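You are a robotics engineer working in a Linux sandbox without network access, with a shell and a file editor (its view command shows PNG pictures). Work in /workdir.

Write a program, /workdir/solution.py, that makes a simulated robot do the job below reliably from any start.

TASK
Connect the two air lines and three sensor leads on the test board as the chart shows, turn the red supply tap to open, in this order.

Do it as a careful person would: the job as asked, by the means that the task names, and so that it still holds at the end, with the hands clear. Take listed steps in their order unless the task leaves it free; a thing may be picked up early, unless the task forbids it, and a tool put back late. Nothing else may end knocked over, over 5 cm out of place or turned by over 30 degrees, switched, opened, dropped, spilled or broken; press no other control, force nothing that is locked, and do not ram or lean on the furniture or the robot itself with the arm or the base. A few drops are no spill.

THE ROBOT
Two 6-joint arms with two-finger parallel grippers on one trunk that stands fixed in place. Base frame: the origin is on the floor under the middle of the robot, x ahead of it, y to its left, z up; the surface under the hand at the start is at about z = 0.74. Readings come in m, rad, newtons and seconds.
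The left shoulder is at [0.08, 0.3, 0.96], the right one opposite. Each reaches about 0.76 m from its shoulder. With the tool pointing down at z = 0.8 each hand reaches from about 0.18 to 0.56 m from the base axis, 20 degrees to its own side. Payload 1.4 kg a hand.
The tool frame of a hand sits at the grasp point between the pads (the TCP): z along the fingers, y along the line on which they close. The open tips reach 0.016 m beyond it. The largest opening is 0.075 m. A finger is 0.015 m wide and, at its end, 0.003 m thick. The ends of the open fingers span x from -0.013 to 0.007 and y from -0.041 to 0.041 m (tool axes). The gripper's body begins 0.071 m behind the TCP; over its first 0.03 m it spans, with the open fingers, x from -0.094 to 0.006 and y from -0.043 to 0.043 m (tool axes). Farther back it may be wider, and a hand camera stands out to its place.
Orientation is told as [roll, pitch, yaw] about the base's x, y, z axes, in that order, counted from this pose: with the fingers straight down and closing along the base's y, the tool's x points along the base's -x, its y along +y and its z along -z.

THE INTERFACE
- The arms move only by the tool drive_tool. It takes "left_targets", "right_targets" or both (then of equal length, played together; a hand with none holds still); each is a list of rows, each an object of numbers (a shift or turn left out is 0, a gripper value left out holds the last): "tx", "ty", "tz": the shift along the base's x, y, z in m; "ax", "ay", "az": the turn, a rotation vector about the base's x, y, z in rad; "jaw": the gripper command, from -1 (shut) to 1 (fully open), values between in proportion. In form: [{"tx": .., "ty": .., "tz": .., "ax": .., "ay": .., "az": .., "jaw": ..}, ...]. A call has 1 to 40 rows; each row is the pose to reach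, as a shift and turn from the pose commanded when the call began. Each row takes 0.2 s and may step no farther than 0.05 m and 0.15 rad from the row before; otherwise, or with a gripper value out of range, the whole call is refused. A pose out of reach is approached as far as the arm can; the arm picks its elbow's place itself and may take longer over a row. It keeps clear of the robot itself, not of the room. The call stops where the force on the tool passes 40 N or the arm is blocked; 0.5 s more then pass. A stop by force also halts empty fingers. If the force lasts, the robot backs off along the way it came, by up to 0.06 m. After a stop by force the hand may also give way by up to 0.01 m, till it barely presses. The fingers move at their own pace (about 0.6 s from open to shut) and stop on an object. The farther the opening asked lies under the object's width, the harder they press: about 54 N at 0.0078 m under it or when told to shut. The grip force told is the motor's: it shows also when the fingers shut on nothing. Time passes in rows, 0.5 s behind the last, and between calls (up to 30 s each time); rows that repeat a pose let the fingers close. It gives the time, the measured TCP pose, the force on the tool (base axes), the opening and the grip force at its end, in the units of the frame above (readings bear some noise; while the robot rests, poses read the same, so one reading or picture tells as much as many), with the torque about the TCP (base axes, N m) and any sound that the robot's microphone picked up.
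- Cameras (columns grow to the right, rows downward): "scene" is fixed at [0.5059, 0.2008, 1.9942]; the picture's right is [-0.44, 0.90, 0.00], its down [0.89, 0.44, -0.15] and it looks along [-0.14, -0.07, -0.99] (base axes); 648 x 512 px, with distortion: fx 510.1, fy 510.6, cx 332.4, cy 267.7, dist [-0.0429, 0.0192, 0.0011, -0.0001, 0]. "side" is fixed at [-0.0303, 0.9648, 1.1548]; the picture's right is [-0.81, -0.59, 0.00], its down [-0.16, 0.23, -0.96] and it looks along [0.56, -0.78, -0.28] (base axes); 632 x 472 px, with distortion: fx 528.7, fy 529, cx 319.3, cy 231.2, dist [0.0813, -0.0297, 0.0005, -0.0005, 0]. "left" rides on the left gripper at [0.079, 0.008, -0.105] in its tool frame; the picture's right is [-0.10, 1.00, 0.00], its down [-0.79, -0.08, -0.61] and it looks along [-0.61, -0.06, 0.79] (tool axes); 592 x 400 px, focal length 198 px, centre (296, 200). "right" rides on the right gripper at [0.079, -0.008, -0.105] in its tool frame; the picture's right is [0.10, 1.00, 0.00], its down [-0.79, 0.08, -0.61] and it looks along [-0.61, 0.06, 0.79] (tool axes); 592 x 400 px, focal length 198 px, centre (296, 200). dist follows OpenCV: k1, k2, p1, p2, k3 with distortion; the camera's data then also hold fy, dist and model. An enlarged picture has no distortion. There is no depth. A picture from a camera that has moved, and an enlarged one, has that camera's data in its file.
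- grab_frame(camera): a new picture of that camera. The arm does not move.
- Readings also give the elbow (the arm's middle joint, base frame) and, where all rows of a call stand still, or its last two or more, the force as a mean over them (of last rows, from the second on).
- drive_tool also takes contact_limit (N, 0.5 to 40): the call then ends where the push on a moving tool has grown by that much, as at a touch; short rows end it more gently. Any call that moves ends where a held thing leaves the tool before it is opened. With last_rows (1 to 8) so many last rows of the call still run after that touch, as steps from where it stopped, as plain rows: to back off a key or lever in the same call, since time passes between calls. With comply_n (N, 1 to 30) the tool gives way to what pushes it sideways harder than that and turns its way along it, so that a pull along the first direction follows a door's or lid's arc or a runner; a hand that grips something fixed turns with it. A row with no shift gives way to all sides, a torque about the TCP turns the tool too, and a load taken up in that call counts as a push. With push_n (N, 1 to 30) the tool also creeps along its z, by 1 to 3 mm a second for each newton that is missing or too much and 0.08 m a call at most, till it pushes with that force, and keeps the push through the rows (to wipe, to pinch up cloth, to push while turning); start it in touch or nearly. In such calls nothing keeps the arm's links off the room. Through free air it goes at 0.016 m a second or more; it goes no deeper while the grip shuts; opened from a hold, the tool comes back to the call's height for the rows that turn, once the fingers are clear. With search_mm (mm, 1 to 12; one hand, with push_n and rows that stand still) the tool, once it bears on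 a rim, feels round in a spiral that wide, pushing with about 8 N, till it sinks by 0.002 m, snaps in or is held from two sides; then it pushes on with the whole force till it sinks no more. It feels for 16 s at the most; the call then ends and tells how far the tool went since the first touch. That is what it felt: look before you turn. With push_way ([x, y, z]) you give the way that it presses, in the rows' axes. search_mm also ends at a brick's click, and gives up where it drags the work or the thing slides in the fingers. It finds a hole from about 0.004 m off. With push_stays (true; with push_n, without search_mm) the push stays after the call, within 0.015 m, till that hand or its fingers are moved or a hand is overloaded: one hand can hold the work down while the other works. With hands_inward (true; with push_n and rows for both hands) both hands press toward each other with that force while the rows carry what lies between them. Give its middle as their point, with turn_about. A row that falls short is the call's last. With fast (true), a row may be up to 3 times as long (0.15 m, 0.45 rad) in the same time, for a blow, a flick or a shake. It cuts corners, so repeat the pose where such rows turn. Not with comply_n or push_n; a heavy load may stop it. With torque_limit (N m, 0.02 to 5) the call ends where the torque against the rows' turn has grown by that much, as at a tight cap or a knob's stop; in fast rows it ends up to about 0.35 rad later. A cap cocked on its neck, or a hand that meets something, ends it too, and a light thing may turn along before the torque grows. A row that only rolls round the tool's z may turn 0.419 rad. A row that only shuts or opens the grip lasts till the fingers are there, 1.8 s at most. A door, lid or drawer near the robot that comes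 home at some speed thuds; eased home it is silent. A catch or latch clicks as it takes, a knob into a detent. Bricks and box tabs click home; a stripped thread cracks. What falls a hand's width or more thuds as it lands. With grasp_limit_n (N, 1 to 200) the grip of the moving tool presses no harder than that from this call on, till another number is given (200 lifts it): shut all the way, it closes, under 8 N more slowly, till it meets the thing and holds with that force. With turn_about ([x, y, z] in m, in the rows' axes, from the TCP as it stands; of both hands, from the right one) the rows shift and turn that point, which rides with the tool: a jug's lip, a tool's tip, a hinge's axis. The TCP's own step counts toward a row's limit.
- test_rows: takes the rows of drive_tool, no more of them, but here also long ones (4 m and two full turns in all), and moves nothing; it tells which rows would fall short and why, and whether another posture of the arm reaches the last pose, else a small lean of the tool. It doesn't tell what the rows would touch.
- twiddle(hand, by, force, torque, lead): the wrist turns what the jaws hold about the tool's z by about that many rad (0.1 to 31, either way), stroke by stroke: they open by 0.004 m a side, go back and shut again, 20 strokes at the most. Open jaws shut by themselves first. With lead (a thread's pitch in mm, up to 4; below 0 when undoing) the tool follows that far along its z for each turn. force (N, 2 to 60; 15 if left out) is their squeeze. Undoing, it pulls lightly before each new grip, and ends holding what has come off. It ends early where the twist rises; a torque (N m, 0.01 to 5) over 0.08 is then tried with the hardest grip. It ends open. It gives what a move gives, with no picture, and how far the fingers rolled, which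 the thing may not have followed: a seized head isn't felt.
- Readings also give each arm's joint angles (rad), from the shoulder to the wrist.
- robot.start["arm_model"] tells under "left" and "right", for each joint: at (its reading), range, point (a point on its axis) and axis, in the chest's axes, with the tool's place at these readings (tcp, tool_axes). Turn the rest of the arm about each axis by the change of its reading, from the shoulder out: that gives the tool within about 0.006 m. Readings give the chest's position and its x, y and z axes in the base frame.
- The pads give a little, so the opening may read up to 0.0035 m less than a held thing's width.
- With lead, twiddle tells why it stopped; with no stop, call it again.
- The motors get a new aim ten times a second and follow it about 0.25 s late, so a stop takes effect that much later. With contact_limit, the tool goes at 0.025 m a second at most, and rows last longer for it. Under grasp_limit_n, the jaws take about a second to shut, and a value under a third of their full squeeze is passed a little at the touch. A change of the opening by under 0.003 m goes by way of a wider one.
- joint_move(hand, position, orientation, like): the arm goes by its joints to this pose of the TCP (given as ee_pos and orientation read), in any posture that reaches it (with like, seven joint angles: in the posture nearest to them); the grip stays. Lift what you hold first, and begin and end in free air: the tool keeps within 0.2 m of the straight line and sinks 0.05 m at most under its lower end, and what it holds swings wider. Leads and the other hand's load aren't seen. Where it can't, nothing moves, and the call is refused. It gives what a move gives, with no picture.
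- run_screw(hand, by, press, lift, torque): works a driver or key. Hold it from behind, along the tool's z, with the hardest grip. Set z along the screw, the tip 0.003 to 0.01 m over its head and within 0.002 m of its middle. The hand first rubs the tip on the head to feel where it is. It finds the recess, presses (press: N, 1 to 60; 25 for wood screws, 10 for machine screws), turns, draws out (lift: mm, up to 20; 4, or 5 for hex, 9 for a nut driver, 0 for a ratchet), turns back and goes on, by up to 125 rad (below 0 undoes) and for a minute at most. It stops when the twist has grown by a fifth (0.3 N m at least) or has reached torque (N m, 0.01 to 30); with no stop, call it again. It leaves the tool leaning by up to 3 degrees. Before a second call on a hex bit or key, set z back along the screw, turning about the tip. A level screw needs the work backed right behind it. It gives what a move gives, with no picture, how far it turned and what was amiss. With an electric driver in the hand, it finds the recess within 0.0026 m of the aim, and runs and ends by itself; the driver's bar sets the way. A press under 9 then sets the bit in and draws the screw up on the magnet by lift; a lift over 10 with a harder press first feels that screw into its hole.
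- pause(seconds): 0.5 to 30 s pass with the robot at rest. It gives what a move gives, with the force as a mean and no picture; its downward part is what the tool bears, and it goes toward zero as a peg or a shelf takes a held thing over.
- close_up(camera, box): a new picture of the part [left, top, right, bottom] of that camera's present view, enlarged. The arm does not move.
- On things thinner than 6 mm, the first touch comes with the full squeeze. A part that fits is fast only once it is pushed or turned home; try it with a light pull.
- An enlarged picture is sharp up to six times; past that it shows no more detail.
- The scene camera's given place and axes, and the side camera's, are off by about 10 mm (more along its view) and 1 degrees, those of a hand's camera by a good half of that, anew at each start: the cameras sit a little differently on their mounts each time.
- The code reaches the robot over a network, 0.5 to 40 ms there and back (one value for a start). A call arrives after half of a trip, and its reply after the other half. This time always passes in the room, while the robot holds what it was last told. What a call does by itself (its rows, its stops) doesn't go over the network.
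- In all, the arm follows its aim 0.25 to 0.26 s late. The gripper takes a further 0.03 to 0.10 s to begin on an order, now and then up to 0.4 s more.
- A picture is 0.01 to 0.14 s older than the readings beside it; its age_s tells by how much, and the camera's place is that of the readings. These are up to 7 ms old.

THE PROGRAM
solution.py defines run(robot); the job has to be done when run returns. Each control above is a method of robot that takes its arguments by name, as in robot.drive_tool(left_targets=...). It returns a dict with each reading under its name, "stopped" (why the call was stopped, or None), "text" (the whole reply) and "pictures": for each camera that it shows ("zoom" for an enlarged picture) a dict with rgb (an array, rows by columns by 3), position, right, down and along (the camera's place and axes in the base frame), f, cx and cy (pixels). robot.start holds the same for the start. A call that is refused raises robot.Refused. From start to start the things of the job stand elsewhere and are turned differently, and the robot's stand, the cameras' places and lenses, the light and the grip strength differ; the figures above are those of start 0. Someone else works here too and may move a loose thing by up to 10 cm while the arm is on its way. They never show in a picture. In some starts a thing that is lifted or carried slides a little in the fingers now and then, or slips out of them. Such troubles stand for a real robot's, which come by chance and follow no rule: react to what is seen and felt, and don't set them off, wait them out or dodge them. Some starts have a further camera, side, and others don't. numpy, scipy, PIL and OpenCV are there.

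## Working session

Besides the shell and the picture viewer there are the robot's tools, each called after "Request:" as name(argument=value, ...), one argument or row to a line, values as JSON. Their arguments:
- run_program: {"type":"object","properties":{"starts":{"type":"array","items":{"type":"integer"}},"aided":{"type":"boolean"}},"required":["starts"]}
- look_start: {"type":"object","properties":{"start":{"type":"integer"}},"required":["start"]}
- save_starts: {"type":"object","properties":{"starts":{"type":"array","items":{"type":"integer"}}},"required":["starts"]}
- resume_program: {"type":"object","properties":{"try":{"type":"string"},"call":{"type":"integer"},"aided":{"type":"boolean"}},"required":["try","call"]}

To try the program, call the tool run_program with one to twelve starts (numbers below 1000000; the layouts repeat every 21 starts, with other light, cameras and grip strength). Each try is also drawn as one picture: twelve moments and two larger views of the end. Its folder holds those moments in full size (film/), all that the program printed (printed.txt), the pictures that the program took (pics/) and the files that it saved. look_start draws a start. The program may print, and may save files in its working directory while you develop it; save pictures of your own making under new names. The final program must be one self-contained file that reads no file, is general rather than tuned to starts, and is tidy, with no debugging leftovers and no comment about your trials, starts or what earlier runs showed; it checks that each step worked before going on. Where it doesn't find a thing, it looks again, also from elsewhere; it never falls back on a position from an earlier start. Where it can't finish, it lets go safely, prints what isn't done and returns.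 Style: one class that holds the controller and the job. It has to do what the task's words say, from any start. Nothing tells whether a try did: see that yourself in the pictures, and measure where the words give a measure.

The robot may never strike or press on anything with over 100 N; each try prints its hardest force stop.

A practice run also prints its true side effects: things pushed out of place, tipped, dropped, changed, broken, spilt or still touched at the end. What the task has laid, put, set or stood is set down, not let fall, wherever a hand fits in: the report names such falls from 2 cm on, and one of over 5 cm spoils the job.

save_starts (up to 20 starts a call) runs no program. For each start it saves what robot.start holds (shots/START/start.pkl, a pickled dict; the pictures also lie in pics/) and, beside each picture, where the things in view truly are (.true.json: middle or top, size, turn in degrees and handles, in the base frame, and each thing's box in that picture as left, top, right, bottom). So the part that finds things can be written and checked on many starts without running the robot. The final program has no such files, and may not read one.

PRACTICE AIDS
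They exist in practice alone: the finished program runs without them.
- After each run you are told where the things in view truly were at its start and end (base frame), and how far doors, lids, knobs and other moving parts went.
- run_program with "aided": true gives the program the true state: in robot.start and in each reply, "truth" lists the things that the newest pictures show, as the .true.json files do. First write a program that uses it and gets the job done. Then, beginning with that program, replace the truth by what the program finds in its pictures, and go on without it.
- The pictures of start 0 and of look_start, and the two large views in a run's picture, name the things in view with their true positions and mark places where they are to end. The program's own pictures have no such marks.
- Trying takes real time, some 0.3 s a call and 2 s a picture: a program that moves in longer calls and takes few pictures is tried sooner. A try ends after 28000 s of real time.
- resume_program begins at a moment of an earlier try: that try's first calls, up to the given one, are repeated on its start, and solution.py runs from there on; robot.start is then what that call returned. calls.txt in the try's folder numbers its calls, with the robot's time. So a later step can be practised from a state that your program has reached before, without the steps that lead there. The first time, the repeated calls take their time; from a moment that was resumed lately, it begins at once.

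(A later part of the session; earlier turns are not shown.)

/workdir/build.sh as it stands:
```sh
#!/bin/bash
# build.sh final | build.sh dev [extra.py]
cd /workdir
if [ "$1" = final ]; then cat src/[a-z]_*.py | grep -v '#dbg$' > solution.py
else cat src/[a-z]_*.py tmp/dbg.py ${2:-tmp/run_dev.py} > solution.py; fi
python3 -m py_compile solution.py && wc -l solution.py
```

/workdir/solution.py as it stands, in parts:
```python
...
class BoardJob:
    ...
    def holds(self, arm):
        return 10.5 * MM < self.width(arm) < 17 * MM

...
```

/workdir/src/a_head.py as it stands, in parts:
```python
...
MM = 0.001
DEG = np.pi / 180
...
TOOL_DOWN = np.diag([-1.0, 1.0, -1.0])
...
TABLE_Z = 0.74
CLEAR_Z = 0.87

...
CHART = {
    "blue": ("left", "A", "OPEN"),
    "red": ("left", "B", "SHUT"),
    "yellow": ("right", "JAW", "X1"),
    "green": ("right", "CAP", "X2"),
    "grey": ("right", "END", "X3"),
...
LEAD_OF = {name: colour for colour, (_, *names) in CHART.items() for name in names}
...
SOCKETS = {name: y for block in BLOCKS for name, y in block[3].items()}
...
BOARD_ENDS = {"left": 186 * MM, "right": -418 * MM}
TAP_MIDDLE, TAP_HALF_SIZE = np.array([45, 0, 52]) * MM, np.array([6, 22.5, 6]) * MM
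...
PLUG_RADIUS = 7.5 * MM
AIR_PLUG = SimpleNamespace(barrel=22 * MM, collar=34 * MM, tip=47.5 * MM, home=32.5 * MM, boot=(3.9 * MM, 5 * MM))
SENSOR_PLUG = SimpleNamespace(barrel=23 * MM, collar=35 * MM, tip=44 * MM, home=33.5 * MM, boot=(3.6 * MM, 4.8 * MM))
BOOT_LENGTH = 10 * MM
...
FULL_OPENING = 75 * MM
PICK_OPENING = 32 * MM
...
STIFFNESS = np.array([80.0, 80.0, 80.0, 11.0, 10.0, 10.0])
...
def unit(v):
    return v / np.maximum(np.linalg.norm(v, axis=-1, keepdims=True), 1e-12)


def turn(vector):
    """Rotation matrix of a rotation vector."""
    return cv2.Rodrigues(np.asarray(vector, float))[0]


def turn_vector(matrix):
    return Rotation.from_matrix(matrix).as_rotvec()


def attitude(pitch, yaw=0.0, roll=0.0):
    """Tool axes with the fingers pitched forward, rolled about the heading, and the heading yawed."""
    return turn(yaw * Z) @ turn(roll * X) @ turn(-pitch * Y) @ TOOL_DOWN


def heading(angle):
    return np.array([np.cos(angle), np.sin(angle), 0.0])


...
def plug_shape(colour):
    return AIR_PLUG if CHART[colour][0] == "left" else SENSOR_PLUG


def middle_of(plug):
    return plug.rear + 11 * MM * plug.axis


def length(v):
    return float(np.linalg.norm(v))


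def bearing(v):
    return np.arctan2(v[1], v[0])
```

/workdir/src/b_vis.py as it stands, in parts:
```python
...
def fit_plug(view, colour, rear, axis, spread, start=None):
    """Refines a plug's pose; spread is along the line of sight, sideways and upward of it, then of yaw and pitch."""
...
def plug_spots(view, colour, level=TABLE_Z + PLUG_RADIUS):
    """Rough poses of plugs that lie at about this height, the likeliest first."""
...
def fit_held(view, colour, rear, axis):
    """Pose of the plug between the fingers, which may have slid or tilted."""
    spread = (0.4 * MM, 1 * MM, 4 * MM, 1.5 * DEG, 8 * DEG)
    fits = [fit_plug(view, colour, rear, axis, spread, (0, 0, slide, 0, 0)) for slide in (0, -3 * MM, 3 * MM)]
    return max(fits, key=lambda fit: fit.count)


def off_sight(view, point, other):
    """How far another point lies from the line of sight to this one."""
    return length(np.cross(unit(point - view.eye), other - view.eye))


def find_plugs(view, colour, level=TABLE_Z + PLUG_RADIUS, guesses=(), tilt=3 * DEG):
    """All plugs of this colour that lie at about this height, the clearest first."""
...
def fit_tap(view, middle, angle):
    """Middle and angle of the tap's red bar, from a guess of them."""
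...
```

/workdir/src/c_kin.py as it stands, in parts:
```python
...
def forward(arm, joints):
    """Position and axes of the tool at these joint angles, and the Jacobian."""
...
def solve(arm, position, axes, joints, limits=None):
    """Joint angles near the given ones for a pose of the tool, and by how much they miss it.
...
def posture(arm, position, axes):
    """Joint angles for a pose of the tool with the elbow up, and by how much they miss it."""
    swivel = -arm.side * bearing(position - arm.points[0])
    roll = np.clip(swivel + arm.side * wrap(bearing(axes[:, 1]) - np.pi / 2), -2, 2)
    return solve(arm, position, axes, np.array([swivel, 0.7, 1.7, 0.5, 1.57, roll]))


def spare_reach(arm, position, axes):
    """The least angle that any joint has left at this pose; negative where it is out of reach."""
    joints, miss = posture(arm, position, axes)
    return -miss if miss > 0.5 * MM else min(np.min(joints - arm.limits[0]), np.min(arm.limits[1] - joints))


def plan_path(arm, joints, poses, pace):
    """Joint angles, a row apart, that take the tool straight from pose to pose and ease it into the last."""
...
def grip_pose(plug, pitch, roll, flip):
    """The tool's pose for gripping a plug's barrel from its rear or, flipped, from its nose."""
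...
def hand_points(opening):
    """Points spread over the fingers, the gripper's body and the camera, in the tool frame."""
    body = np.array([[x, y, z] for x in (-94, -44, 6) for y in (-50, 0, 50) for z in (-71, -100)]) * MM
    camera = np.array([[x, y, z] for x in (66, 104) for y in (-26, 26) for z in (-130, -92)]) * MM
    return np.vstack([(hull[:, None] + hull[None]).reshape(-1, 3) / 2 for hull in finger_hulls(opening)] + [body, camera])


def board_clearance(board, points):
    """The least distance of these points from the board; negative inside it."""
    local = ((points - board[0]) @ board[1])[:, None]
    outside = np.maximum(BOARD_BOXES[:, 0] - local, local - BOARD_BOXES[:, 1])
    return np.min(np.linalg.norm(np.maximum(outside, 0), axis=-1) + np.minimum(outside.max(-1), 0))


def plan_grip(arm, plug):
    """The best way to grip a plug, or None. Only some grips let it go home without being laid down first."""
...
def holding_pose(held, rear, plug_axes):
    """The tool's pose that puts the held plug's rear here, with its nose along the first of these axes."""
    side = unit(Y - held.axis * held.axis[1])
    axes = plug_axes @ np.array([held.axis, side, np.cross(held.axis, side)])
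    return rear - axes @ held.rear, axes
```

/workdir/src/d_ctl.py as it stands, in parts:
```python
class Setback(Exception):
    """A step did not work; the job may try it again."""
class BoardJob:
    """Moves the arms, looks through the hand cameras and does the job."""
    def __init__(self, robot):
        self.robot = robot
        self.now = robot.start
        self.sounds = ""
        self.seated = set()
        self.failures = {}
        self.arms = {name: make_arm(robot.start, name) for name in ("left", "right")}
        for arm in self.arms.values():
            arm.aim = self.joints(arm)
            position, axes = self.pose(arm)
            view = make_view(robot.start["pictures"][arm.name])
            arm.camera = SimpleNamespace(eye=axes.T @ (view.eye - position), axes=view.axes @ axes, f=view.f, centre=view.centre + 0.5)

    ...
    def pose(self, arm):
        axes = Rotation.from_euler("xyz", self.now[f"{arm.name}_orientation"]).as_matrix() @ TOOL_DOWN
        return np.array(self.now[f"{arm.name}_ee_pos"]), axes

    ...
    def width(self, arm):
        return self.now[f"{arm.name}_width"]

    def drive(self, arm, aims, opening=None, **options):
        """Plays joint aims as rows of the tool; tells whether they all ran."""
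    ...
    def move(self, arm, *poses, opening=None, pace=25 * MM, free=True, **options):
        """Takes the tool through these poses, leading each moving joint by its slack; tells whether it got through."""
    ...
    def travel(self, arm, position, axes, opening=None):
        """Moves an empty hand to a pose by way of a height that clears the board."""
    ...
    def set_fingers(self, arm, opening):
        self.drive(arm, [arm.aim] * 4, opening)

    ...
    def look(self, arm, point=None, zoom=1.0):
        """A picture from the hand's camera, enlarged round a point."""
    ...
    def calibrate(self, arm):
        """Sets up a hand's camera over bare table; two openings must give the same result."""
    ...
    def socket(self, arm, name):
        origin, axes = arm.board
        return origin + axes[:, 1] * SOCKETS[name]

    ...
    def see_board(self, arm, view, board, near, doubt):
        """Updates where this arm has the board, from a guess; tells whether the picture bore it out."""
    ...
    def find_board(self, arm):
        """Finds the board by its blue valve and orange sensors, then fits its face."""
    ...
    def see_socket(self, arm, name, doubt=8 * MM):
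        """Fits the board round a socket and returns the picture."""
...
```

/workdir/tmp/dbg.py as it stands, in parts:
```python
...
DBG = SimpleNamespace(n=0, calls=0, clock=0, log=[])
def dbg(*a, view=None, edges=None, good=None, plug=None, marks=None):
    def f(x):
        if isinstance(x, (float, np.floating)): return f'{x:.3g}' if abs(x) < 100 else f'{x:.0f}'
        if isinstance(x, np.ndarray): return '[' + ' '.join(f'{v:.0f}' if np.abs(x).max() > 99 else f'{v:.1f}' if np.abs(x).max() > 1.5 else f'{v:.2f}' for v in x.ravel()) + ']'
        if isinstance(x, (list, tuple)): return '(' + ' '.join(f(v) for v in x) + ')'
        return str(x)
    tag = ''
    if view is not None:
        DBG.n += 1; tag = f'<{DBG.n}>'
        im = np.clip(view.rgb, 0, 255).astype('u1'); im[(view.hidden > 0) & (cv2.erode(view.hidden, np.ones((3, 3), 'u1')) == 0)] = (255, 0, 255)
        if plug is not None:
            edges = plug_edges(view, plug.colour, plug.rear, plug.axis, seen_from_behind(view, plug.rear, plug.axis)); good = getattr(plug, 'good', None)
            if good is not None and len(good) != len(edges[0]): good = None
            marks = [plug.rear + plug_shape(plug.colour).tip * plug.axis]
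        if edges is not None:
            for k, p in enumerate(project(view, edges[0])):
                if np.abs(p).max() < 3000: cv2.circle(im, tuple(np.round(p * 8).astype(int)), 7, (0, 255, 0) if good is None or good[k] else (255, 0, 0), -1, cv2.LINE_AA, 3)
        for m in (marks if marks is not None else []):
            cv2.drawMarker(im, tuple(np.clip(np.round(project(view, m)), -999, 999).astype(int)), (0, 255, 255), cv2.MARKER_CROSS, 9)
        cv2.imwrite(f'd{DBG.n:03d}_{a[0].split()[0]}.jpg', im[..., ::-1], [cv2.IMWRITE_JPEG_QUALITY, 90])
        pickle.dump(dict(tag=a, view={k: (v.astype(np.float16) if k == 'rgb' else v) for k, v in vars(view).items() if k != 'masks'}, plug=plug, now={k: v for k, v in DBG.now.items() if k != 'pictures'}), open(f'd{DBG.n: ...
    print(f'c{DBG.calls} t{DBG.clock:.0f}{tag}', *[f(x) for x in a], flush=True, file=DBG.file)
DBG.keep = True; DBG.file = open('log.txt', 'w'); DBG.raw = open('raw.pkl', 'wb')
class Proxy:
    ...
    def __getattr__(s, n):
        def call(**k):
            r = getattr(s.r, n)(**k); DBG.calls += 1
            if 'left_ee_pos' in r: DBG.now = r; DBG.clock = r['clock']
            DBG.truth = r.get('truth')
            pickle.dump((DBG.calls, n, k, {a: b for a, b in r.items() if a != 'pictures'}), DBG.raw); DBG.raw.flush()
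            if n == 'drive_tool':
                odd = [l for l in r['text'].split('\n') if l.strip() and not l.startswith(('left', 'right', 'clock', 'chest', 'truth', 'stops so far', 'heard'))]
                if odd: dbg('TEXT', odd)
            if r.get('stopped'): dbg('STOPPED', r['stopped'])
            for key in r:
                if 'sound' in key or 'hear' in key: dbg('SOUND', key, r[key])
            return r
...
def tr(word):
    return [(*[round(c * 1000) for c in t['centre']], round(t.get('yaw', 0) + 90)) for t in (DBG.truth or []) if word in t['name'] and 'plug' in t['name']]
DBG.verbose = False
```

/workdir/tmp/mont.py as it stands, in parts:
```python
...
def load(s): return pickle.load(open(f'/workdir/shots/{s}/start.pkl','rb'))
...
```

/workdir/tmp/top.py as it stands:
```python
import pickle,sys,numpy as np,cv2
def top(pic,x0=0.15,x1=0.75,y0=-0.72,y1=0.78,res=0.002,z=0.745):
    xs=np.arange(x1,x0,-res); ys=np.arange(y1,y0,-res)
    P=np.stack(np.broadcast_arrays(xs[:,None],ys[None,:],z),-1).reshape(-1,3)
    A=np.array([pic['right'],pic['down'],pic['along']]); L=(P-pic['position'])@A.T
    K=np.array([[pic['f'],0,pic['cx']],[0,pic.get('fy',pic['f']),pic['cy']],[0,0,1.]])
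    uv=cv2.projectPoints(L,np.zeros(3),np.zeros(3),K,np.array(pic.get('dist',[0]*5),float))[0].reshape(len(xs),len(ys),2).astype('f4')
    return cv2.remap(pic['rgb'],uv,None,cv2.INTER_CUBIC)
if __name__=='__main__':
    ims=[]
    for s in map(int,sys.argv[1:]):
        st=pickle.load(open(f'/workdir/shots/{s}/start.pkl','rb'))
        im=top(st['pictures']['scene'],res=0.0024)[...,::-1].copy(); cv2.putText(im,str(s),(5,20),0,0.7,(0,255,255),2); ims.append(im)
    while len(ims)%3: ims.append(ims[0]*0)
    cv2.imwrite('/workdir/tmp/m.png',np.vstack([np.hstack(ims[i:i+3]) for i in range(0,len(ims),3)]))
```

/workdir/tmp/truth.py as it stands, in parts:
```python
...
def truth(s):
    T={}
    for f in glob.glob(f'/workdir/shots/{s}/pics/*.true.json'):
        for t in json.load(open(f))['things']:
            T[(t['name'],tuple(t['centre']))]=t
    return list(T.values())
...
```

```bash
cd /workdir && sed -i 's/home=32.5 \* MM/home=33 * MM/; s/home=33.5 \* MM/home=35 * MM/' src/a_head.py && cat > src/e_job.py <<'E'

    # ------------------------------------------------------------------------ loose plugs

    def loose_plugs(self, arm, colour):
        """How many plugs of this lead are not home yet."""
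        return sum(name not in self.seated for name in CHART[colour][1:])

    def may_be_loose(self, arm, view, point, axis):
        """Whether something seen here is neither a part of the board nor a plug that is home."""
        seats = [self.seat(arm, name) for name in self.seated]
        if any(off_sight(view, point, middle_of(seat)) < 16 * MM and axis @ seat.axis > 0.9 and
               point[2] > TABLE_Z + 18 * MM for seat in seats):
            return False
        return board_clearance(arm.board, np.linspace(view.eye, point, 80)) > -6 * MM

    def viewpoints(self, arm):
        """Poses from which the camera sees the table round this arm's end of the board."""
        x, y = arm.board[0][0], arm.board[0][1] + BOARD_ENDS[arm.name]
        spots = [(-0.08, 0.07, -6), (0.05, 0.09, 8), (-0.1, -0.1, -10), (-0.03, 0.2, 0), (0.05, -0.07, 6),
                 (-0.17, 0.12, -22), (-0.17, -0.16, -22), (-0.1, -0.28, -10), (0.06, 0.19, 14)]
        return [(np.array([x + ahead, y + arm.side * out, 0.91]), attitude(pitch * DEG)) for ahead, out, pitch in spots]

    def sight_loose(self, arm, colours, plugs):
        """Adds the loose plugs of these colours that the camera sees from here to the list."""
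        wide = self.look(arm)
        for colour in colours:
            done = [middle_of(plug) for plug in plugs if plug.colour == colour]
            looks = 0
            for rear, axis in plug_spots(wide, colour):
                spot = rear + 11 * MM * axis
                if looks == 3 or sum(plug.colour == colour for plug in plugs) >= self.loose_plugs(arm, colour):
                    break
                if any(off_sight(wide, spot, other) < 22 * MM for other in done) or not self.may_be_loose(arm, wide, spot, axis):
                    continue
                view = self.look(arm, spot, 4.0)
                done, looks = done + [spot], looks + 1
                for plug in find_plugs(view, colour):
                    known = any(other.colour == colour and off_sight(view, middle_of(plug), middle_of(other)) < 18 * MM for other in plugs)
                    dbg('found', colour, plug.rear / MM, bearing(plug.axis) / DEG, plug.score, 'known' * known, 'not loose' * (not self.may_be_loose(arm, view, middle_of(plug), plug.axis)), view=view, plug=plug, quiet=known)  #dbg
                    if plug.score > 0.62 and not known and self.may_be_loose(arm, view, middle_of(plug), plug.axis):
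                        plug.grip = plan_grip(arm, plug)
                        plugs.append(plug)
                        done.append(middle_of(plug))
        dbg('wide', view=wide, quiet=True)  #dbg

    def choose_plug(self, arm, colours):
        """Looks over the table and chooses the plug whose lead will drag least over the others."""
        plugs = []
        for count, pose in enumerate(self.viewpoints(arm), 1):
            self.travel(arm, *pose, 0.0)
            self.sight_loose(arm, colours, plugs)
            handy = [plug for plug in plugs if plug.grip]
            if len(plugs) >= sum(self.loose_plugs(arm, colour) for colour in colours) or (handy and count >= 3):
                break
        dbg('plans', count, [(p.colour, p.grip and (p.grip.cost, np.array(p.grip.way) / DEG)) for p in plugs], 'truth', [tr(c) for c in colours])  #dbg
        if not handy:
            raise Setback(f"no {' or '.join(colours)} plug is within reach")
        return min(handy, key=lambda plug: plug.grip.cost + 300 * (plug.rear[0] + arm.side * plug.rear[1]) + 40 * (1 - plug.score)
                   + 30 * sum(colour == plug.colour and length(place - plug.rear) < 25 * MM for colour, place in self.failures))

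    def sight_plug(self, arm, plug, zoom, within, tilt):
        """Sees a loose plug afresh from where the hand is now."""
        view = self.look(arm, middle_of(plug), zoom)
        near = [other for other in find_plugs(view, plug.colour, plug.rear[2], [(plug.rear, plug.axis)], tilt)
                if length(other.rear - plug.rear) < within and other.axis @ plug.axis > 0.8]
        if not near:
            dbg('lost', tr(plug.colour), view=view, plug=plug)  #dbg
            raise Setback(f"the {plug.colour} plug is not where it was")
        plug = min(near, key=lambda other: length(other.rear - plug.rear) - 10 * MM * other.score)
        dbg('sight', plug.rear / MM, bearing(plug.axis) / DEG, plug.axis[2] / DEG, plug.score, view=view, plug=plug, quiet=zoom > 3)  #dbg
        return plug

    def pick(self, arm, plug, way):
        """Closes in on a plug by sight and grips its barrel."""
        position, axes = grip_pose(plug, *way)
        self.travel(arm, position + 45 * MM * Z, axes, PICK_OPENING)
        plug = self.sight_plug(arm, plug, 2.5, 35 * MM, 4 * DEG)
        position, axes = grip_pose(plug, *way)
        self.move(arm, (position + 18 * MM * Z, axes))
        plug = self.sight_plug(arm, plug, 4.0, 15 * MM, 5 * DEG)
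        for tries in range(3):
            position, axes = grip_pose(plug, *way)
            self.move(arm, (position + 5 * MM * Z, axes), (position, axes), pace=8 * MM, free=False)
            plug = self.sight_plug(arm, plug, 4.0, 15 * MM, 5 * DEG)
            miss = (self.pose(arm)[0] - grip_pose(plug, *way)[0]) @ turn(bearing(plug.axis) * Z)
            dbg('grip miss', miss / MM, plug.axis[2] / DEG, plug.score, np.array(self.now[arm.name + '_wrist_force']))  #dbg
            if np.all(np.abs(miss) < np.array([3, 3.5, 1.8]) * MM):
                break
        else:
            if length(miss) > 7 * MM:
                raise Setback(f"the fingers do not get round the {plug.colour} plug")
        self.set_fingers(arm, 0.0)
        position, axes = self.pose(arm)
        rear, axis = axes.T @ (plug.rear - position), axes.T @ plug.axis
        arm.held = SimpleNamespace(colour=plug.colour, rear=rear * [1, 0, 1], axis=unit(axis * [1, 0, 1]), lay=plug)
        self.check_grip(arm)

    # ------------------------------------------------------------------------- held plugs

    def check_grip(self, arm):
        if not 10.5 * MM < self.width(arm) < 16.5 * MM:
            dbg('width', self.width(arm) / MM, view=self.look(arm, self.pose(arm)[0], 2.0))  #dbg
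            raise Setback(f"the fingers do not hold the {arm.held.colour} plug")

    def held_plug(self, arm):
        position, axes = self.pose(arm)
        return SimpleNamespace(colour=arm.held.colour, rear=position + axes @ arm.held.rear, axis=axes @ arm.held.axis)

    def measure_held(self, arm):
        """Measures how the plug lies in the fingers."""
        position, axes = self.pose(arm)
        plug = self.held_plug(arm)
        view = self.look(arm, plug.rear + 15 * MM * plug.axis, 6.0)
        fit = fit_held(view, plug.colour, plug.rear, plug.axis)
        dbg('held', axes.T @ (fit.rear - position) / MM, np.arctan2(*(axes.T @ fit.axis * [-1, 1, 1])[[2, 0]]) / DEG, 'was', arm.held.rear / MM, np.arctan2(arm.held.axis[2], -arm.held.axis[0]) / DEG, fit.score, fit.share, self.width(arm) / MM, view=view, plug=fit)  #dbg
        if fit.share < 0.45:
            raise Setback(f"the {plug.colour} plug sits badly in the fingers")
        arm.held.rear, arm.held.axis = axes.T @ (fit.rear - position), axes.T @ fit.axis

    def socket_pose(self, arm, name, tip, roll):
        """The tool's pose at which the held plug points into a socket, its tip at this place in the board's axes."""
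        rear = self.socket(arm, name) + arm.board[1] @ (tip - plug_shape(arm.held.colour).tip * X)
        return holding_pose(arm.held, rear, arm.board[1] @ turn(roll * X))

    def socket_roll(self, arm, name):
        """The least roll about the plug at which the arm can work at this socket."""
        rolls = np.array([0, 8, -8, 16, -16, 24, -24, 32, -32]) * DEG
        spares = [min(spare_reach(arm, *self.socket_pose(arm, name, depth * X, roll)) for depth in (-30 * MM, 25 * MM)) for roll in rolls]
        dbg('spares', np.array(spares)) if spares[0] < 0.25 else 0  #dbg
        return rolls[np.argmax(np.minimum(spares, 0.25) - 0.2 * np.abs(rolls))]

    def tip_offset(self, arm, name):
        """Where the held plug's tip is from a socket, in the board's axes."""
        plug = self.held_plug(arm)
        return (plug.rear + plug_shape(plug.colour).tip * plug.axis - self.socket(arm, name)) @ arm.board[1]

    def carry(self, arm, goal, goal_axes):
        """Takes the held plug round the board's end and along its front to a pose."""
        position, axes = self.pose(arm)
        face, end = arm.board[0][0], arm.board[0][1] + BOARD_ENDS[arm.name]
        corners = [(position[:2], axes)]
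        if position[0] > face - 15 * MM:
            corners.append((np.array([position[0], arm.side * max(arm.side * position[1], arm.side * end + 60 * MM)]), axes))
        if position[0] > goal[0] + 15 * MM:
            corners.append((np.array([goal[0] + 5 * MM, corners[-1][0][1]]), axes))
        corners.append((goal[:2], goal_axes))
        points = np.vstack([hand_points(15 * MM), arm.held.rear + np.outer((0, 25 * MM, 50 * MM), arm.held.axis)])
        for lane in TABLE_Z + np.array([82, 97, 112, 127]) * MM:
            poses = [(np.r_[place, lane], turned) for place, turned in corners]
            path = [forward(arm, joints) for joints in plan_path(arm, posture(arm, *poses[0])[0], poses[1:], 20 * MM)[2:]]
            if all(board_clearance(arm.board, place + points @ turned.T) > 8 * MM for place, turned, _ in path):
                break
        dbg('lane', lane / MM) if lane > 0.83 else 0  #dbg
        arrived = self.move(arm, *poses, (goal, goal_axes), pace=16 * MM)
        self.check_grip(arm)
        if not arrived:
            raise Setback(f"the {arm.held.colour} lead is caught on something")

    def line_up(self, arm, name, roll, aside):
        """Brings the plug's tip to the socket's mouth; only there does the camera judge its height well."""
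        trim = np.zeros(3)
        for tries in range(9):
            position, axes = self.pose(arm)
            error = aside - self.tip_offset(arm, name)
            if tries and (error[0] < -3 * MM or (error[0] < 1.5 * MM and length(error[1:]) < (0.8 + 0.07 * tries) * MM)):
                return
            trim += 0.3 * np.clip(error, -2 * MM, 2 * MM) * (tries > 1)
            goal, goal_axes = self.socket_pose(arm, name, aside + trim - 6 * MM * X * (tries == 0), roll)
            if tries and length(turn_vector(goal_axes @ axes.T)) < 2 * DEG:
                off = np.abs(error) > 0.6 * MM
                off[0] = off[2] = error[0] > 1.5 * MM or off[2]
                goal, goal_axes = position + arm.board[1] @ ((error + trim) * off), axes
            self.move(arm, (goal, goal_axes), pace=8 * MM, free=tries == 0)
            self.check_grip(arm)
            if tries in (0, 5):
                self.measure_held(arm)
            self.see_socket(arm, name)
            dbg('tip', self.tip_offset(arm, name) / MM, (self.held_plug(arm).axis @ arm.board[1])[1:] / DEG)  #dbg

    def press(self, arm, newtons, rows):
        """Pushes the held plug along the sockets' axis, or pulls it, with a force that has no sideways part."""
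        joints = self.joints(arm)
        _, axes, jacobian = forward(arm, joints)
        way = arm.board[1][:, 0] * np.sign(newtons)
        torques = jacobian.T @ np.r_[way, np.cross(axes @ (arm.held.rear + 40 * MM * arm.held.axis), way)] * abs(newtons)
        lead = np.clip(np.linalg.solve(jacobian, np.r_[way, 0, 0, 0]), -1, 1) * arm.slack
        aim = joints + lead + torques / STIFFNESS
        self.drive(arm, list(np.linspace(arm.aim, aim, rows + 1)[1:]) + [aim])

    def push_home(self, arm, name):
        """Pushes a plug that has entered its socket till it latches; tells whether it did."""
        shape = plug_shape(arm.held.colour)
        self.sounds = ""
        for newtons in (12, 20, 27):
            self.press(arm, newtons, 3)
            self.check_grip(arm)
            if "snap" in self.sounds:
                dbg('snap', newtons, tr(arm.held.colour))  #dbg
                self.press(arm, 0, 3)
                return True
            self.see_socket(arm, name)
            depth = self.tip_offset(arm, name)[0]
            dbg('pressed', newtons, self.tip_offset(arm, name) / MM, np.array(self.now[arm.name + '_wrist_force']), tr(arm.held.colour))  #dbg
            if depth < 3 * MM:
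                break
        self.press(arm, 0, 3)
        if "snap" in self.sounds:
            return True
        if depth < shape.tip - shape.home - 3 * MM:
            return False
        before = self.pose(arm)[0]
        self.press(arm, -5, 3)
        gave = (before - self.pose(arm)[0]) @ arm.board[1][:, 0]
        self.press(arm, 0, 2)
        dbg('gave', gave / MM)  #dbg
        return gave < 3.5 * MM

    def withdraw(self, arm, name):
        """Draws the held plug straight back until its tip is clear of the board."""
        position, axes = self.pose(arm)
        back = max(self.tip_offset(arm, name)[0], 0) + 8 * MM
        self.move(arm, (position - back * arm.board[1][:, 0], axes), pace=6 * MM, free=False)

    def insert(self, arm, name):
        """Takes the held plug to its socket and latches it there."""
        roll = self.socket_roll(arm, name)
        self.carry(arm, *self.socket_pose(arm, name, np.array([-28, 0, 10]) * MM, roll))
        self.see_socket(arm, name, 20 * MM)
        for aside, above in ((0, 0), (0, 0.9), (0, -0.9), (0.8, 2), (-0.8, -2), (1.5, 0), (-1.5, 0)):
            self.line_up(arm, name, roll, np.array([0, aside, above]) * MM)
            if self.push_home(arm, name):
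                return
            self.withdraw(arm, name)
        raise Setback(f"the {arm.held.colour} plug did not latch in {name}")

    def release(self, arm):
        """Opens the fingers and lifts them off."""
        self.set_fingers(arm, max(28 * MM, self.width(arm)))
        arm.held = None
        position, axes = self.pose(arm)
        self.move(arm, (position + np.array([-8, 0, 28]) * MM, axes), pace=12 * MM)

    def lay_down(self, arm):
        """Sets the held plug down near where it lay, but nearer the open table and turned toward the board."""
        lay, face = arm.held.lay, arm.board[0][0]
        end = arm.board[0][1] + BOARD_ENDS[arm.name]
        y = lay.rear[1] if lay.rear[0] < face - 30 * MM else arm.side * max(arm.side * lay.rear[1], arm.side * end + 50 * MM)
        y = arm.side * min(arm.side * y, arm.side * end + 120 * MM)
        rear = np.array([face - 90 * MM, y, TABLE_Z + PLUG_RADIUS])
        poses = [holding_pose(arm.held, rear, turn(share * bearing(lay.axis) * Z)) for share in np.arange(0, 1.01, 0.1)]
        position, axes = next((pose for pose in poses if spare_reach(arm, *pose) > 0.02), poses[-1])
        self.carry(arm, position + 15 * MM * Z, axes)
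        self.move(arm, (position - 3 * MM * Z, axes), pace=6 * MM, free=False)

    def let_go(self, arm):
        """Leaves the hand empty and off the work, setting down what it still holds."""
        if arm.held and self.width(arm) > 10.5 * MM and length(self.held_plug(arm).rear - arm.held.lay.rear) > 10 * MM:
            try:
                self.lay_down(arm)
            except Setback:
                position, axes = self.pose(arm)
                self.move(arm, (position - (self.held_plug(arm).rear[2] - TABLE_Z - PLUG_RADIUS) * Z, axes), free=False, contact_limit=8)
        self.release(arm)

    # ---------------------------------------------------------------------------- the job

    def is_home(self, arm, name):
        """Whether the camera sees a socket's plug in it."""
        view = self.see_socket(arm, name)
        seat = self.seat(arm, name)
        fit = fit_plug(view, seat.colour, seat.rear, seat.axis, (6 * MM, 6 * MM, 6 * MM, 6 * DEG, 6 * DEG))
        off = (fit.rear - seat.rear) @ arm.board[1]
        dbg('home', name, off / MM, fit.score, fit.share, view=view, plug=fit)  #dbg
        return fit.share > 0.45 and off[0] > -8 * MM and length(off[1:]) < 6 * MM

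    def connect_next(self, arm):
        """Puts one more plug into its socket, finishing a lead before it begins another."""
        colours = [colour for colour in CHART if CHART[colour][0] == arm.name and self.loose_plugs(arm, colour)]
        plug = self.choose_plug(arm, [colour for colour in colours if self.loose_plugs(arm, colour) == 1] or colours)
        names = [name for name in CHART[plug.colour][1:] if name not in self.seated]
        dbg('=====', plug.colour, names[0], plug.rear / MM, bearing(plug.axis) / DEG)  #dbg
        self.failures.append((plug.colour, plug.rear))
        self.pick(arm, plug, plug.grip.way)
        entered = [name for name in names if length(self.tip_offset(arm, name) - 5 * MM * X) < 12 * MM]
        if entered:
            self.see_socket(arm, entered[0])
            if not self.push_home(arm, entered[0]):
                self.withdraw(arm, entered[0])
                self.insert(arm, entered[0])
        elif plug.grip.direct:
            self.insert(arm, names[0])
        else:
            self.lay_down(arm)
            self.release(arm)
            return
        self.release(arm)
        self.seated.add((entered + names)[0])
        self.failures.pop()
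        self.is_home(arm, (entered + names)[0])  #dbg

    def inspect(self, arm, names):
        """Looks at these sockets and strikes off those whose plug is not home."""
        for name in names:
            self.travel(arm, self.socket(arm, name) + np.array([-45, 0, 60]) * MM, attitude(15 * DEG), 60 * MM)
            if not self.is_home(arm, name):
                self.seated.discard(name)

    def connect_leads(self, arm):
        """Connects the leads on this arm's side, trying again after setbacks."""
        names = {name for name, colour in LEAD_OF.items() if CHART[colour][0] == arm.name}
        for _ in range(len(names) + SPARE_TRIES):
            try:
                if arm.white is None:
                    self.calibrate(arm)
                if arm.board is None:
                    self.find_board(arm)
                self.connect_next(arm)
                if names <= self.seated:
                    self.inspect(arm, sorted(names, key=SOCKETS.get))
            except (Setback, self.robot.Refused) as setback:
                dbg('SETBACK', setback)  #dbg
                print(f"Setback: {setback}.")
                self.let_go(arm)
            if names <= self.seated:
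                return

    def sight_tap(self, arm, middle, angle):
        view = self.look(arm, middle, 3.0)
        fit = fit_tap(view, middle, angle)
        dbg('tap', fit.middle / MM, fit.angle / DEG, fit.share, [(t['centre'], t['now']) for t in DBG.truth or [] if 'tap' in t['name']], view=view, edges=fit.edges, good=fit.good)  #dbg
        if fit.share < 0.5:
            raise Setback("the tap is not to be seen")
        return fit.middle, fit.angle

    def read_tap(self, arm, turned):
        """Where the tap's bar is and how far it has turned, looked for near this turn first."""
        self.travel(arm, arm.board[0] + np.array([-5, 0, 95]) * MM, attitude(0), FULL_OPENING)
        view = self.look(arm, arm.board[0] + arm.board[1] @ TAP_MIDDLE * 0.5, 1.8)
        self.see_board(arm, view, arm.board, np.zeros(3), 20 * MM)
        square = bearing(arm.board[1][:, 0])
        middle, angle = self.sight_tap(arm, arm.board[0] + arm.board[1] @ TAP_MIDDLE, square + turned)
        dbg('tap on board', (middle - arm.board[0]) @ arm.board[1] / MM, (angle - square) / DEG)  #dbg
        return middle, angle - square

    def open_tap(self, arm):
        """Turns the tap a quarter turn anticlockwise; tells whether it is seen to be open."""
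        turned = 0.0
        for _ in range(3):
            middle, turned = self.read_tap(arm, turned)
            if turned > 85 * DEG:
                return True
            angle = bearing(arm.board[1][:, 0]) + turned
            self.travel(arm, middle + 35 * MM * Z, attitude(0, angle - 90 * DEG), 40 * MM)
            middle, angle = self.sight_tap(arm, middle, angle)
            grip = middle + 9 * MM * Z
            self.move(arm, (grip, attitude(0, angle - 90 * DEG)), pace=10 * MM)
            self.sight_tap(arm, middle, angle)  #dbg
            self.set_fingers(arm, 0.0)
            dbg('tap width', self.width(arm) / MM, self.pose(arm)[0] / MM)  #dbg
            position, axes = self.pose(arm)
            self.move(arm, (position, turn((94 * DEG - turned) * Z) @ axes), pace=20 * MM, free=False)
            dbg('turned', turn_vector(self.pose(arm)[1] @ axes.T) / DEG, np.array(self.now[arm.name + '_torque']), np.array(self.now[arm.name + '_wrist_force']))  #dbg
            turned += turn_vector(self.pose(arm)[1] @ axes.T)[2]
            self.release(arm)
        return False

    def park(self, arm):
        self.travel(arm, np.array([0.33, arm.side * 0.45, 0.92]), attitude(0), FULL_OPENING)

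    def work(self):
        for arm in self.arms.values():
            self.connect_leads(arm)
            self.park(arm)
            dbg('SEATED', sorted(self.seated))  #dbg
        dbg('TAP', self.open_tap(self.arms["left"]))
        self.park(self.arms["left"])
E
sed -i 's/self.failures = {}/self.failures = []/' src/d_ctl.py
sed -i 's/^CLEAR_Z = 0.87/CLEAR_Z = 0.87\nSPARE_TRIES = 5/' src/a_head.py
python3 - <<'E'
p='/workdir/tmp/dbg.py'; s=open(p).read()
s=s.replace("marks=None):","marks=None, quiet=False):",1)
s=s.replace("now={k: v for k, v in DBG.now.items() if k != 'pictures'})","truth=getattr(DBG, 'truth', None), now={k: v for k, v in DBG.now.items() if k != 'pictures'})")
s=s.replace("print(f'c{DBG.calls} t","print('~' * quiet + f'c{DBG.calls} t")
s=s.replace("(v.astype(np.float16) if k == 'rgb' else v)","(np.round(v).astype('u1') if k == 'rgb' else v)")
s=s.replace("            if r.get('stopped'): dbg('STOPPED', r['stopped'])\n","")
s=s.replace("if odd: dbg('TEXT', odd)","if odd: dbg('TEXT', [l.replace('; the commanded pose is now the measured one', '') for l in odd])")
s=s.replace("dbg('SOUND', key, r[key])","dbg('SOUND', key, r[key], quiet=r[key] == 'snap')")
s=s.replace("DBG.truth = r.get('truth')","DBG.truth = r.get('truth')\n            for t in DBG.truth or []: DBG.last.setdefault(t['name'], 0)")
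s=s.replace("DBG.verbose = False","DBG.verbose = False; DBG.truth = None; DBG.last = {}")
open(p,'w').write(s)
E
./build.sh dev; df -h /workdir | tail -1; du -sh runs
```

```text
1313 solution.py
/dev/vda        252G  3.3G   78G   5% /
1.6G	runs
```

```bash
cd /workdir && cat > tmp/t_kin.py <<'E'
import pickle,time
for f in ['a_head','b_vis','c_kin','d_ctl']: pass
exec(''.join(open(f'src/{f}.py').read() for f in ['a_head','b_vis','c_kin','d_ctl','e_job']))
def dbg(*a,**k): pass
np.set_printoptions(precision=3,suppress=True,linewidth=200)
st=pickle.load(open('shots/0/start.pkl','rb'))
J=BoardJob(SimpleNamespace(start=st))
for bx,by in ((0.449,0.115),(0.499,0.265)):
  for a in J.arms.values():
    a.board=(np.array([bx,by,0.782]),np.eye(3))
    print(a.name,[round(spare_reach(a,*p),2) for p in J.viewpoints(a)])
    t=time.time(); P=plan_path(a,J.joints(a),J.viewpoints(a)[:3],0.035); print(len(P),time.time()-t)
    a.held=SimpleNamespace(colour='blue',rear=np.array([0.007,0,0.0095]),axis=np.array([-0.89,0,0.456]))
    print([(n,round(J.socket_roll(a,n)/DEG),round(spare_reach(a,*J.socket_pose(a,n,np.zeros(3),0)),2),round(spare_reach(a,J.socket(a,n)+np.array([-45,0,60])*MM,attitude(15*DEG)),2)) for n in LEAD_OF if CHART[LEAD_OF[n]][0]==a.name])
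    for x,y,yaw in ((0.4,0.4,0),(0.66,0.6,0),(0.62,0.2,0),(0.3,0.3,90),(0.3,0.3,-90),(0.35,0.5,150),(0.35,0.5,-150),(0.26,0.2,180)):
        t=time.time(); g=plan_grip(a,SimpleNamespace(rear=np.array([x,a.side*y,0.7475]),axis=heading(a.side*yaw*DEG))); print('  ',x,y,yaw,g and (round(g.cost),np.round(np.array(g.way)/DEG)),round(time.time()-t,2),end=';')
    print()
a=J.arms['left']
for yaw in (-90,0,10): print(spare_reach(a,np.array([0.544,0.165,0.87]),attitude(0,yaw*DEG)))
E
python3 tmp/t_kin.py
```

```text
left [np.float64(0.25), np.float64(0.25), np.float64(0.2), np.float64(0.16), np.float64(0.2), np.float64(0.12), np.float64(0.1), np.float64(0.0), np.float64(0.27)]
18 0.01581597328186035
[('A', 0, np.float64(0.87), np.float64(0.84)), ('OPEN', 0, np.float64(0.75), np.float64(0.89)), ('B', 0, np.float64(1.0), np.float64(0.78)), ('SHUT', 0, np.float64(0.69), np.float64(0.92))]
   0.4 0.4 0 (0, array([28.,  0.,  0.])) 0.0;   0.66 0.6 0 None 0.87;   0.62 0.2 0 None 0.51;   0.3 0.3 90 (0, array([28.,  0.,  0.])) 0.0;   0.3 0.3 -90 (0, array([28.,  0.,  0.])) 0.0;   0.35 0.5 150 (66, array([14.,  8.,  0.])) 0.09;   0.35 0.5 -150 (80, array([28.,  0., 57.])) 0.51;   0.26 0.2 180 (82, array([28.,  0., 57.])) 0.24;
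right [np.float64(0.25), np.float64(0.25), np.float64(0.2), np.float64(0.16), np.float64(0.21), np.float64(0.11), np.float64(0.1), np.float64(0.01), np.float64(0.27)]
19 0.01892828941345215
[('JAW', 0, np.float64(0.76), np.float64(0.89)), ('X1', 0, np.float64(0.98), np.float64(0.55)), ('CAP', 0, np.float64(0.87), np.float64(0.84)), ('X2', 0, np.float64(1.11), np.float64(0.67)), ('END', 0, np.float64(0.69), np.float64(0.92)), ('X3', 0, np.float64(1.04), np.float64(0.76))]
   0.4 0.4 0 (0, array([28.,  0.,  0.])) 0.0;   0.66 0.6 0 None 0.48;   0.62 0.2 0 None 0.62;   0.3 0.3 90 (0, array([28.,  0.,  0.])) 0.0;   0.3 0.3 -90 (0, array([28.,  0.,  0.])) 0.0;   0.35 0.5 150 (66, array([14., -8.,  0.])) 0.09;   0.35 0.5 -150 (80, array([28.,  0., 57.])) 0.48;   0.26 0.2 180 (82, array([28.,  0., 57.])) 0.56;
left [-0.0, -0.02, np.float64(0.1), -0.03, -0.01, -0.01, np.float64(0.04), np.float64(0.06), -0.03]
21 0.020608186721801758
[('A', 0, np.float64(0.9), np.float64(0.84)), ('OPEN', 0, np.float64(0.92), np.float64(0.83)), ('B', 0, np.float64(0.93), np.float64(0.83)), ('SHUT', 0, np.float64(0.97), np.float64(0.81))]
   0.4 0.4 0 (0, array([28.,  0.,  0.])) 0.0;   0.66 0.6 0 None 0.8;   0.62 0.2 0 (41, array([24.,  0.,  0.])) 0.01;   0.3 0.3 90 (0, array([28.,  0.,  0.])) 0.0;   0.3 0.3 -90 (0, array([28.,  0.,  0.])) 0.0;   0.35 0.5 150 (66, array([14.,  8.,  0.])) 0.1;   0.35 0.5 -150 (80, array([28.,  0., 57.])) 0.51;   0.26 0.2 180 (82, array([28.,  0., 57.])) 0.24;
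right [np.float64(0.13), -0.0, -0.01, np.float64(0.14), -0.02, np.float64(0.04), -0.01, -0.04, np.float64(0.21)]
25 0.02127361297607422
[('JAW', 0, np.float64(1.08), np.float64(0.61)), ('X1', 24, -0.02, -0.03), ('CAP', 0, np.float64(0.95), np.float64(0.46)), ('X2', 16, -0.0, -0.02), ('END', 0, np.float64(1.17), np.float64(0.71)), ('X3', 0, np.float64(0.58), -0.0)]
   0.4 0.4 0 (0, array([28.,  0.,  0.])) 0.0;   0.66 0.6 0 None 0.44;   0.62 0.2 0 (0, array([28.,  0.,  0.])) 0.0;   0.3 0.3 90 (0, array([28.,  0.,  0.])) 0.0;   0.3 0.3 -90 (0, array([28.,  0.,  0.])) 0.0;   0.35 0.5 150 (66, array([14., -8.,  0.])) 0.09;   0.35 0.5 -150 (80, array([28.,  0., 57.])) 0.48;   0.26 0.2 180 (82, array([28.,  0., 57.])) 0.53;
-0.0024853131559410937
-0.013296840865498434
-0.012301029688496654
```

```bash
cd /workdir && cat > tmp/t_kin2.py <<'E'
import pickle,time,sys
sys.path.insert(0,'tmp'); from truth import truth
exec(''.join(open(f'src/{f}.py').read() for f in ['a_head','b_vis','c_kin','d_ctl','e_job']))
def dbg(*a,**k): pass
np.set_printoptions(precision=3,suppress=True,linewidth=200)
st=pickle.load(open('shots/0/start.pkl','rb'))
J=BoardJob(SimpleNamespace(start=st))
a=J.arms['right']
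for bx,by in ((0.499,0.265),(0.499,0.215),(0.449,0.265)):
  a.board=(np.array([bx,by,0.782]),np.eye(3))
  for pitch in (24,28,34,40):
    a.held=SimpleNamespace(colour='yellow',rear=np.array([0.007,0,0.0095]),axis=np.array([-np.cos(pitch*DEG),0,np.sin(pitch*DEG)]))
    print(bx,by,pitch,np.array([spare_reach(a,*J.socket_pose(a,'X1',12*MM*X,r*DEG)) for r in (0,8,16,24,32,40,48)]))
for s in range(21):
    T=truth(s); tap=[t for t in T if 'tap' in t['name']][0]['pivot']
    o=f'{s} {tap[:2]}'
    for c in CHART:
        a=J.arms[CHART[c][0]]; a.board=(np.array([tap[0]-0.045,tap[1],0.782]),np.eye(3))
        r=[]
        for t in T:
            if t['name'].startswith(c) and 'plug' in t['name']:
                yaw=(t['yaw']+90+90)%180-90; ax=heading(yaw*DEG)
                g=plan_grip(a,SimpleNamespace(rear=np.array(t['centre'])-ax*(0.020 if a.side>0 else 0.0175),axis=ax))
                r.append(g and (round(g.cost),round(g.way[0]/DEG),round(g.way[1]/DEG)))
        if any(x is None or x[0]>0 for x in r): o+=f' {c} {r}'
    print(o)
E
python3 tmp/t_kin2.py
```

```text
0.499 0.265 24 [-0.023 -0.013 -0.003  0.346  0.613  0.796  0.93 ]
0.499 0.265 28 [-0.019 -0.009  0.088  0.483  0.711  0.876  0.949]
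0.499 0.265 34 [-0.013 -0.003  0.367  0.639  0.83   0.975  0.926]
0.499 0.265 40 [-0.007  0.196  0.538  0.757  0.923  0.975  0.908]
0.499 0.215 24 [-0.009  0.096  0.488  0.72   0.895  1.032  1.019]
0.499 0.215 28 [-0.004  0.319  0.612  0.817  0.978  1.062  0.997]
0.499 0.215 34 [0.174 0.532 0.762 0.94  1.083 1.037 0.969]
0.499 0.215 40 [0.434 0.69  0.884 1.04  1.079 1.018 0.894]
0.449 0.265 24 [-0.013 -0.002  0.427  0.701  0.9    0.979  0.923]
0.449 0.265 28 [-0.009  0.144  0.542  0.785  0.969  0.962  0.905]
0.449 0.265 34 [-0.003  0.384  0.679  0.89   0.989  0.941  0.883]
0.449 0.265 40 [0.153 0.544 0.788 0.976 0.977 0.926 0.867]
0 [0.494, 0.215] red [(0, 28, 0), (4, 28, 0)] green [(0, 28, 0), (2, 28, 0)]
1 [0.494, 0.165]
2 [0.494, 0.165]
3 [0.494, 0.215] blue [(0, 28, 0), (4, 24, 0)]
4 [0.494, 0.215]
5 [0.544, 0.265] yellow [(5, 28, 8), (0, 28, 0)]
6 [0.494, 0.165] blue [(52, 24, -16), (88, 14, -8)]
7 [0.494, 0.165] grey [(0, 28, 0), (4, 32, 0)]
8 [0.544, 0.165] blue [(0, 28, 0), (57, 24, -16)] red [(8, 36, 0), (8, 36, 0)] grey [(5, 28, -8), (10, 28, -16)]
9 [0.494, 0.265] blue [(0, 28, 0), (24, 28, -8)] red [(5, 28, 8), (0, 28, 0)]
10 [0.494, 0.165]
11 [0.494, 0.165] blue [(0, 28, 0), (44, 24, -16)] green [(25, 28, 8), (0, 28, 0)]
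12 [0.494, 0.115] blue [(0, 28, 0), (34, 24, -16)] grey [(8, 36, 0), (8, 36, 0)]
13 [0.544, 0.265] blue [(8, 36, 0), (4, 32, 0)] green [(3, 28, 0), (2, 28, 0)]
14 [0.494, 0.265] red [None, (10, 28, 16)] yellow [(78, 0, 16), (32, 24, 16)]
15 [0.494, 0.265] blue [(0, 28, 0), None] yellow [None, None]
16 [0.494, 0.265] red [(0, 28, 0), (10, 28, -16)]
17 [0.494, 0.165]
18 [0.544, 0.215] blue [(53, 32, -16), None] red [(17, 40, 8), (8, 36, 0)] yellow [(1, 28, 0), (0, 28, 0)] grey [(0, 28, 0), (4, 32, 0)]
19 [0.494, 0.165] red [(0, 28, 0), (4, 32, 0)] yellow [None, (10, 28, 16)] grey [(0, 28, 0), (9, 32, -8)]
20 [0.494, 0.165] yellow [None, (99, 14, 16)]
```

```bash
cd /workdir && python3 - <<'E'
import pickle,sys,cv2,numpy as np
sys.path.insert(0,'tmp')
from top import top
ims=[]
for s,y0 in ((14,-0.35),(15,-0.33),(36,-0.33),(19,-0.4),(20,-0.4),(15,0.33),(18,0.22),(6,0.18),(14,0.38),(8,0.18)):
    st=pickle.load(open(f'shots/{s}/start.pkl','rb'))
    im=top(st['pictures']['scene'],x0=0.33,x1=0.75,y0=y0,y1=y0+0.4,res=0.00125)[...,::-1].copy(); cv2.putText(im,str(s),(5,20),0,0.7,(0,255,255),2); ims.append(im[:336,:320])
cv2.imwrite('tmp/m.png',np.vstack([np.hstack(ims[:5]),np.hstack(ims[5:])]))
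E
```

```text
(no output)
```

View /workdir/tmp/m.png

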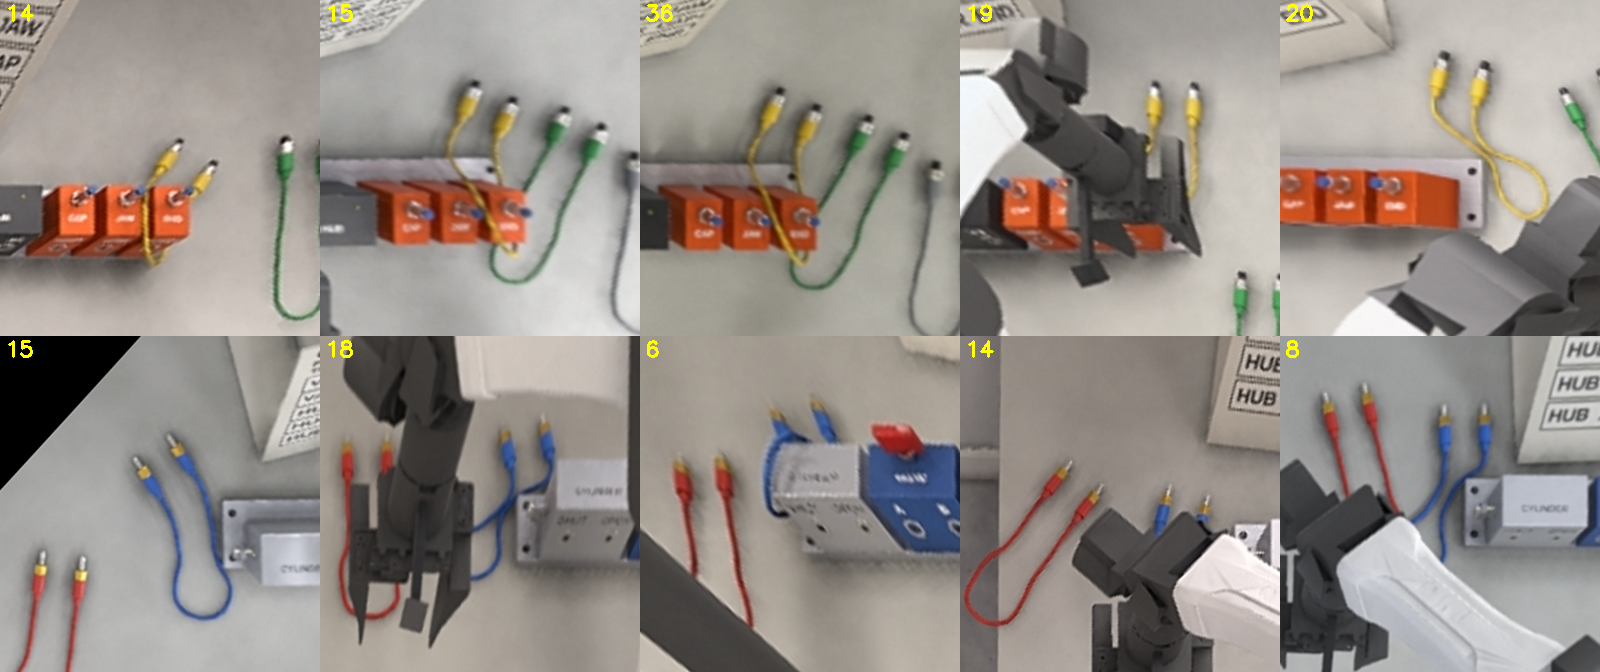

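```bash
cd /workdir && cat > tmp/t_cam.py <<'E'
import pickle,sys
exec(''.join(open(f'src/{f}.py').read() for f in ['a_head','b_vis','c_kin']))
def proj(pic,P):
    A=np.array([pic['right'],pic['down'],pic['along']]); L=(P-pic['position'])@A.T
    K=np.array([[pic['f'],0,pic['cx']],[0,pic.get('fy',pic['f']),pic['cy']],[0,0,1.]])
    return cv2.projectPoints(L,np.zeros(3),np.zeros(3),K,np.array(pic.get('dist',[0]*5),float))[0][:,0],L[:,2]
c=[]
for s in range(40):
    st=pickle.load(open(f'shots/{s}/start.pkl','rb'))
    for cam in ('side','scene'):
        if cam not in st['pictures']: continue
        pic=st['pictures'][cam]
        for h in ('left','right'):
            pos=np.array(st[h+'_ee_pos']); ax=Rotation.from_euler('xyz',st[h+'_orientation']).as_matrix()@TOOL_DOWN
            P=pos+hand_points(0.075)[-26:]@ax.T; uv,d=proj(pic,P)
            if uv.min()>5 and uv[:,0].max()<pic['rgb'].shape[1] and uv[:,1].max()<pic['rgb'].shape[0]:
                v=unit(P[-8:].mean(0)-pic['position'])
                c.append((d[-8:].mean()/pic['f'],s,cam,h,v,pic,uv))
c.sort(key=lambda t:t[0])
ims=[]
sel=[t for t in c if abs(t[4][1])>0.75][:3]+[t for t in c if abs(t[4][0])>0.6][:2]+[t for t in c if t[4][2]<-0.85][:1]
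for d,s,cam,h,v,pic,uv in sel:
    m=uv[-8:].mean(0)*0.7+uv[:-8].mean(0)*0.3; sc=d/0.00045
    M=np.array([[sc,0,260-sc*m[0]],[0,sc,200-sc*m[1]]]); im=cv2.warpAffine(pic['rgb'][...,::-1],M,(520,400),flags=cv2.INTER_CUBIC)
    im=np.clip(255*(im/255.)**0.6,0,255).astype('u1')
    for k,p in enumerate(uv): cv2.circle(im,tuple((p*sc+M[:,2]).astype(int)),3,(0,0,255) if k>=18 else (0,255,0),-1)
    cv2.putText(im,f'{s} {cam} {h} {np.round(v,1)}',(5,20),0,0.6,(0,255,255),1); ims.append(im)
while len(ims)<6: ims.append(ims[0]*0)
cv2.imwrite('tmp/m.png',np.vstack([np.hstack(ims[:3]),np.hstack(ims[3:])]))
E
python3 tmp/t_cam.py
```

```text
(no output)
```

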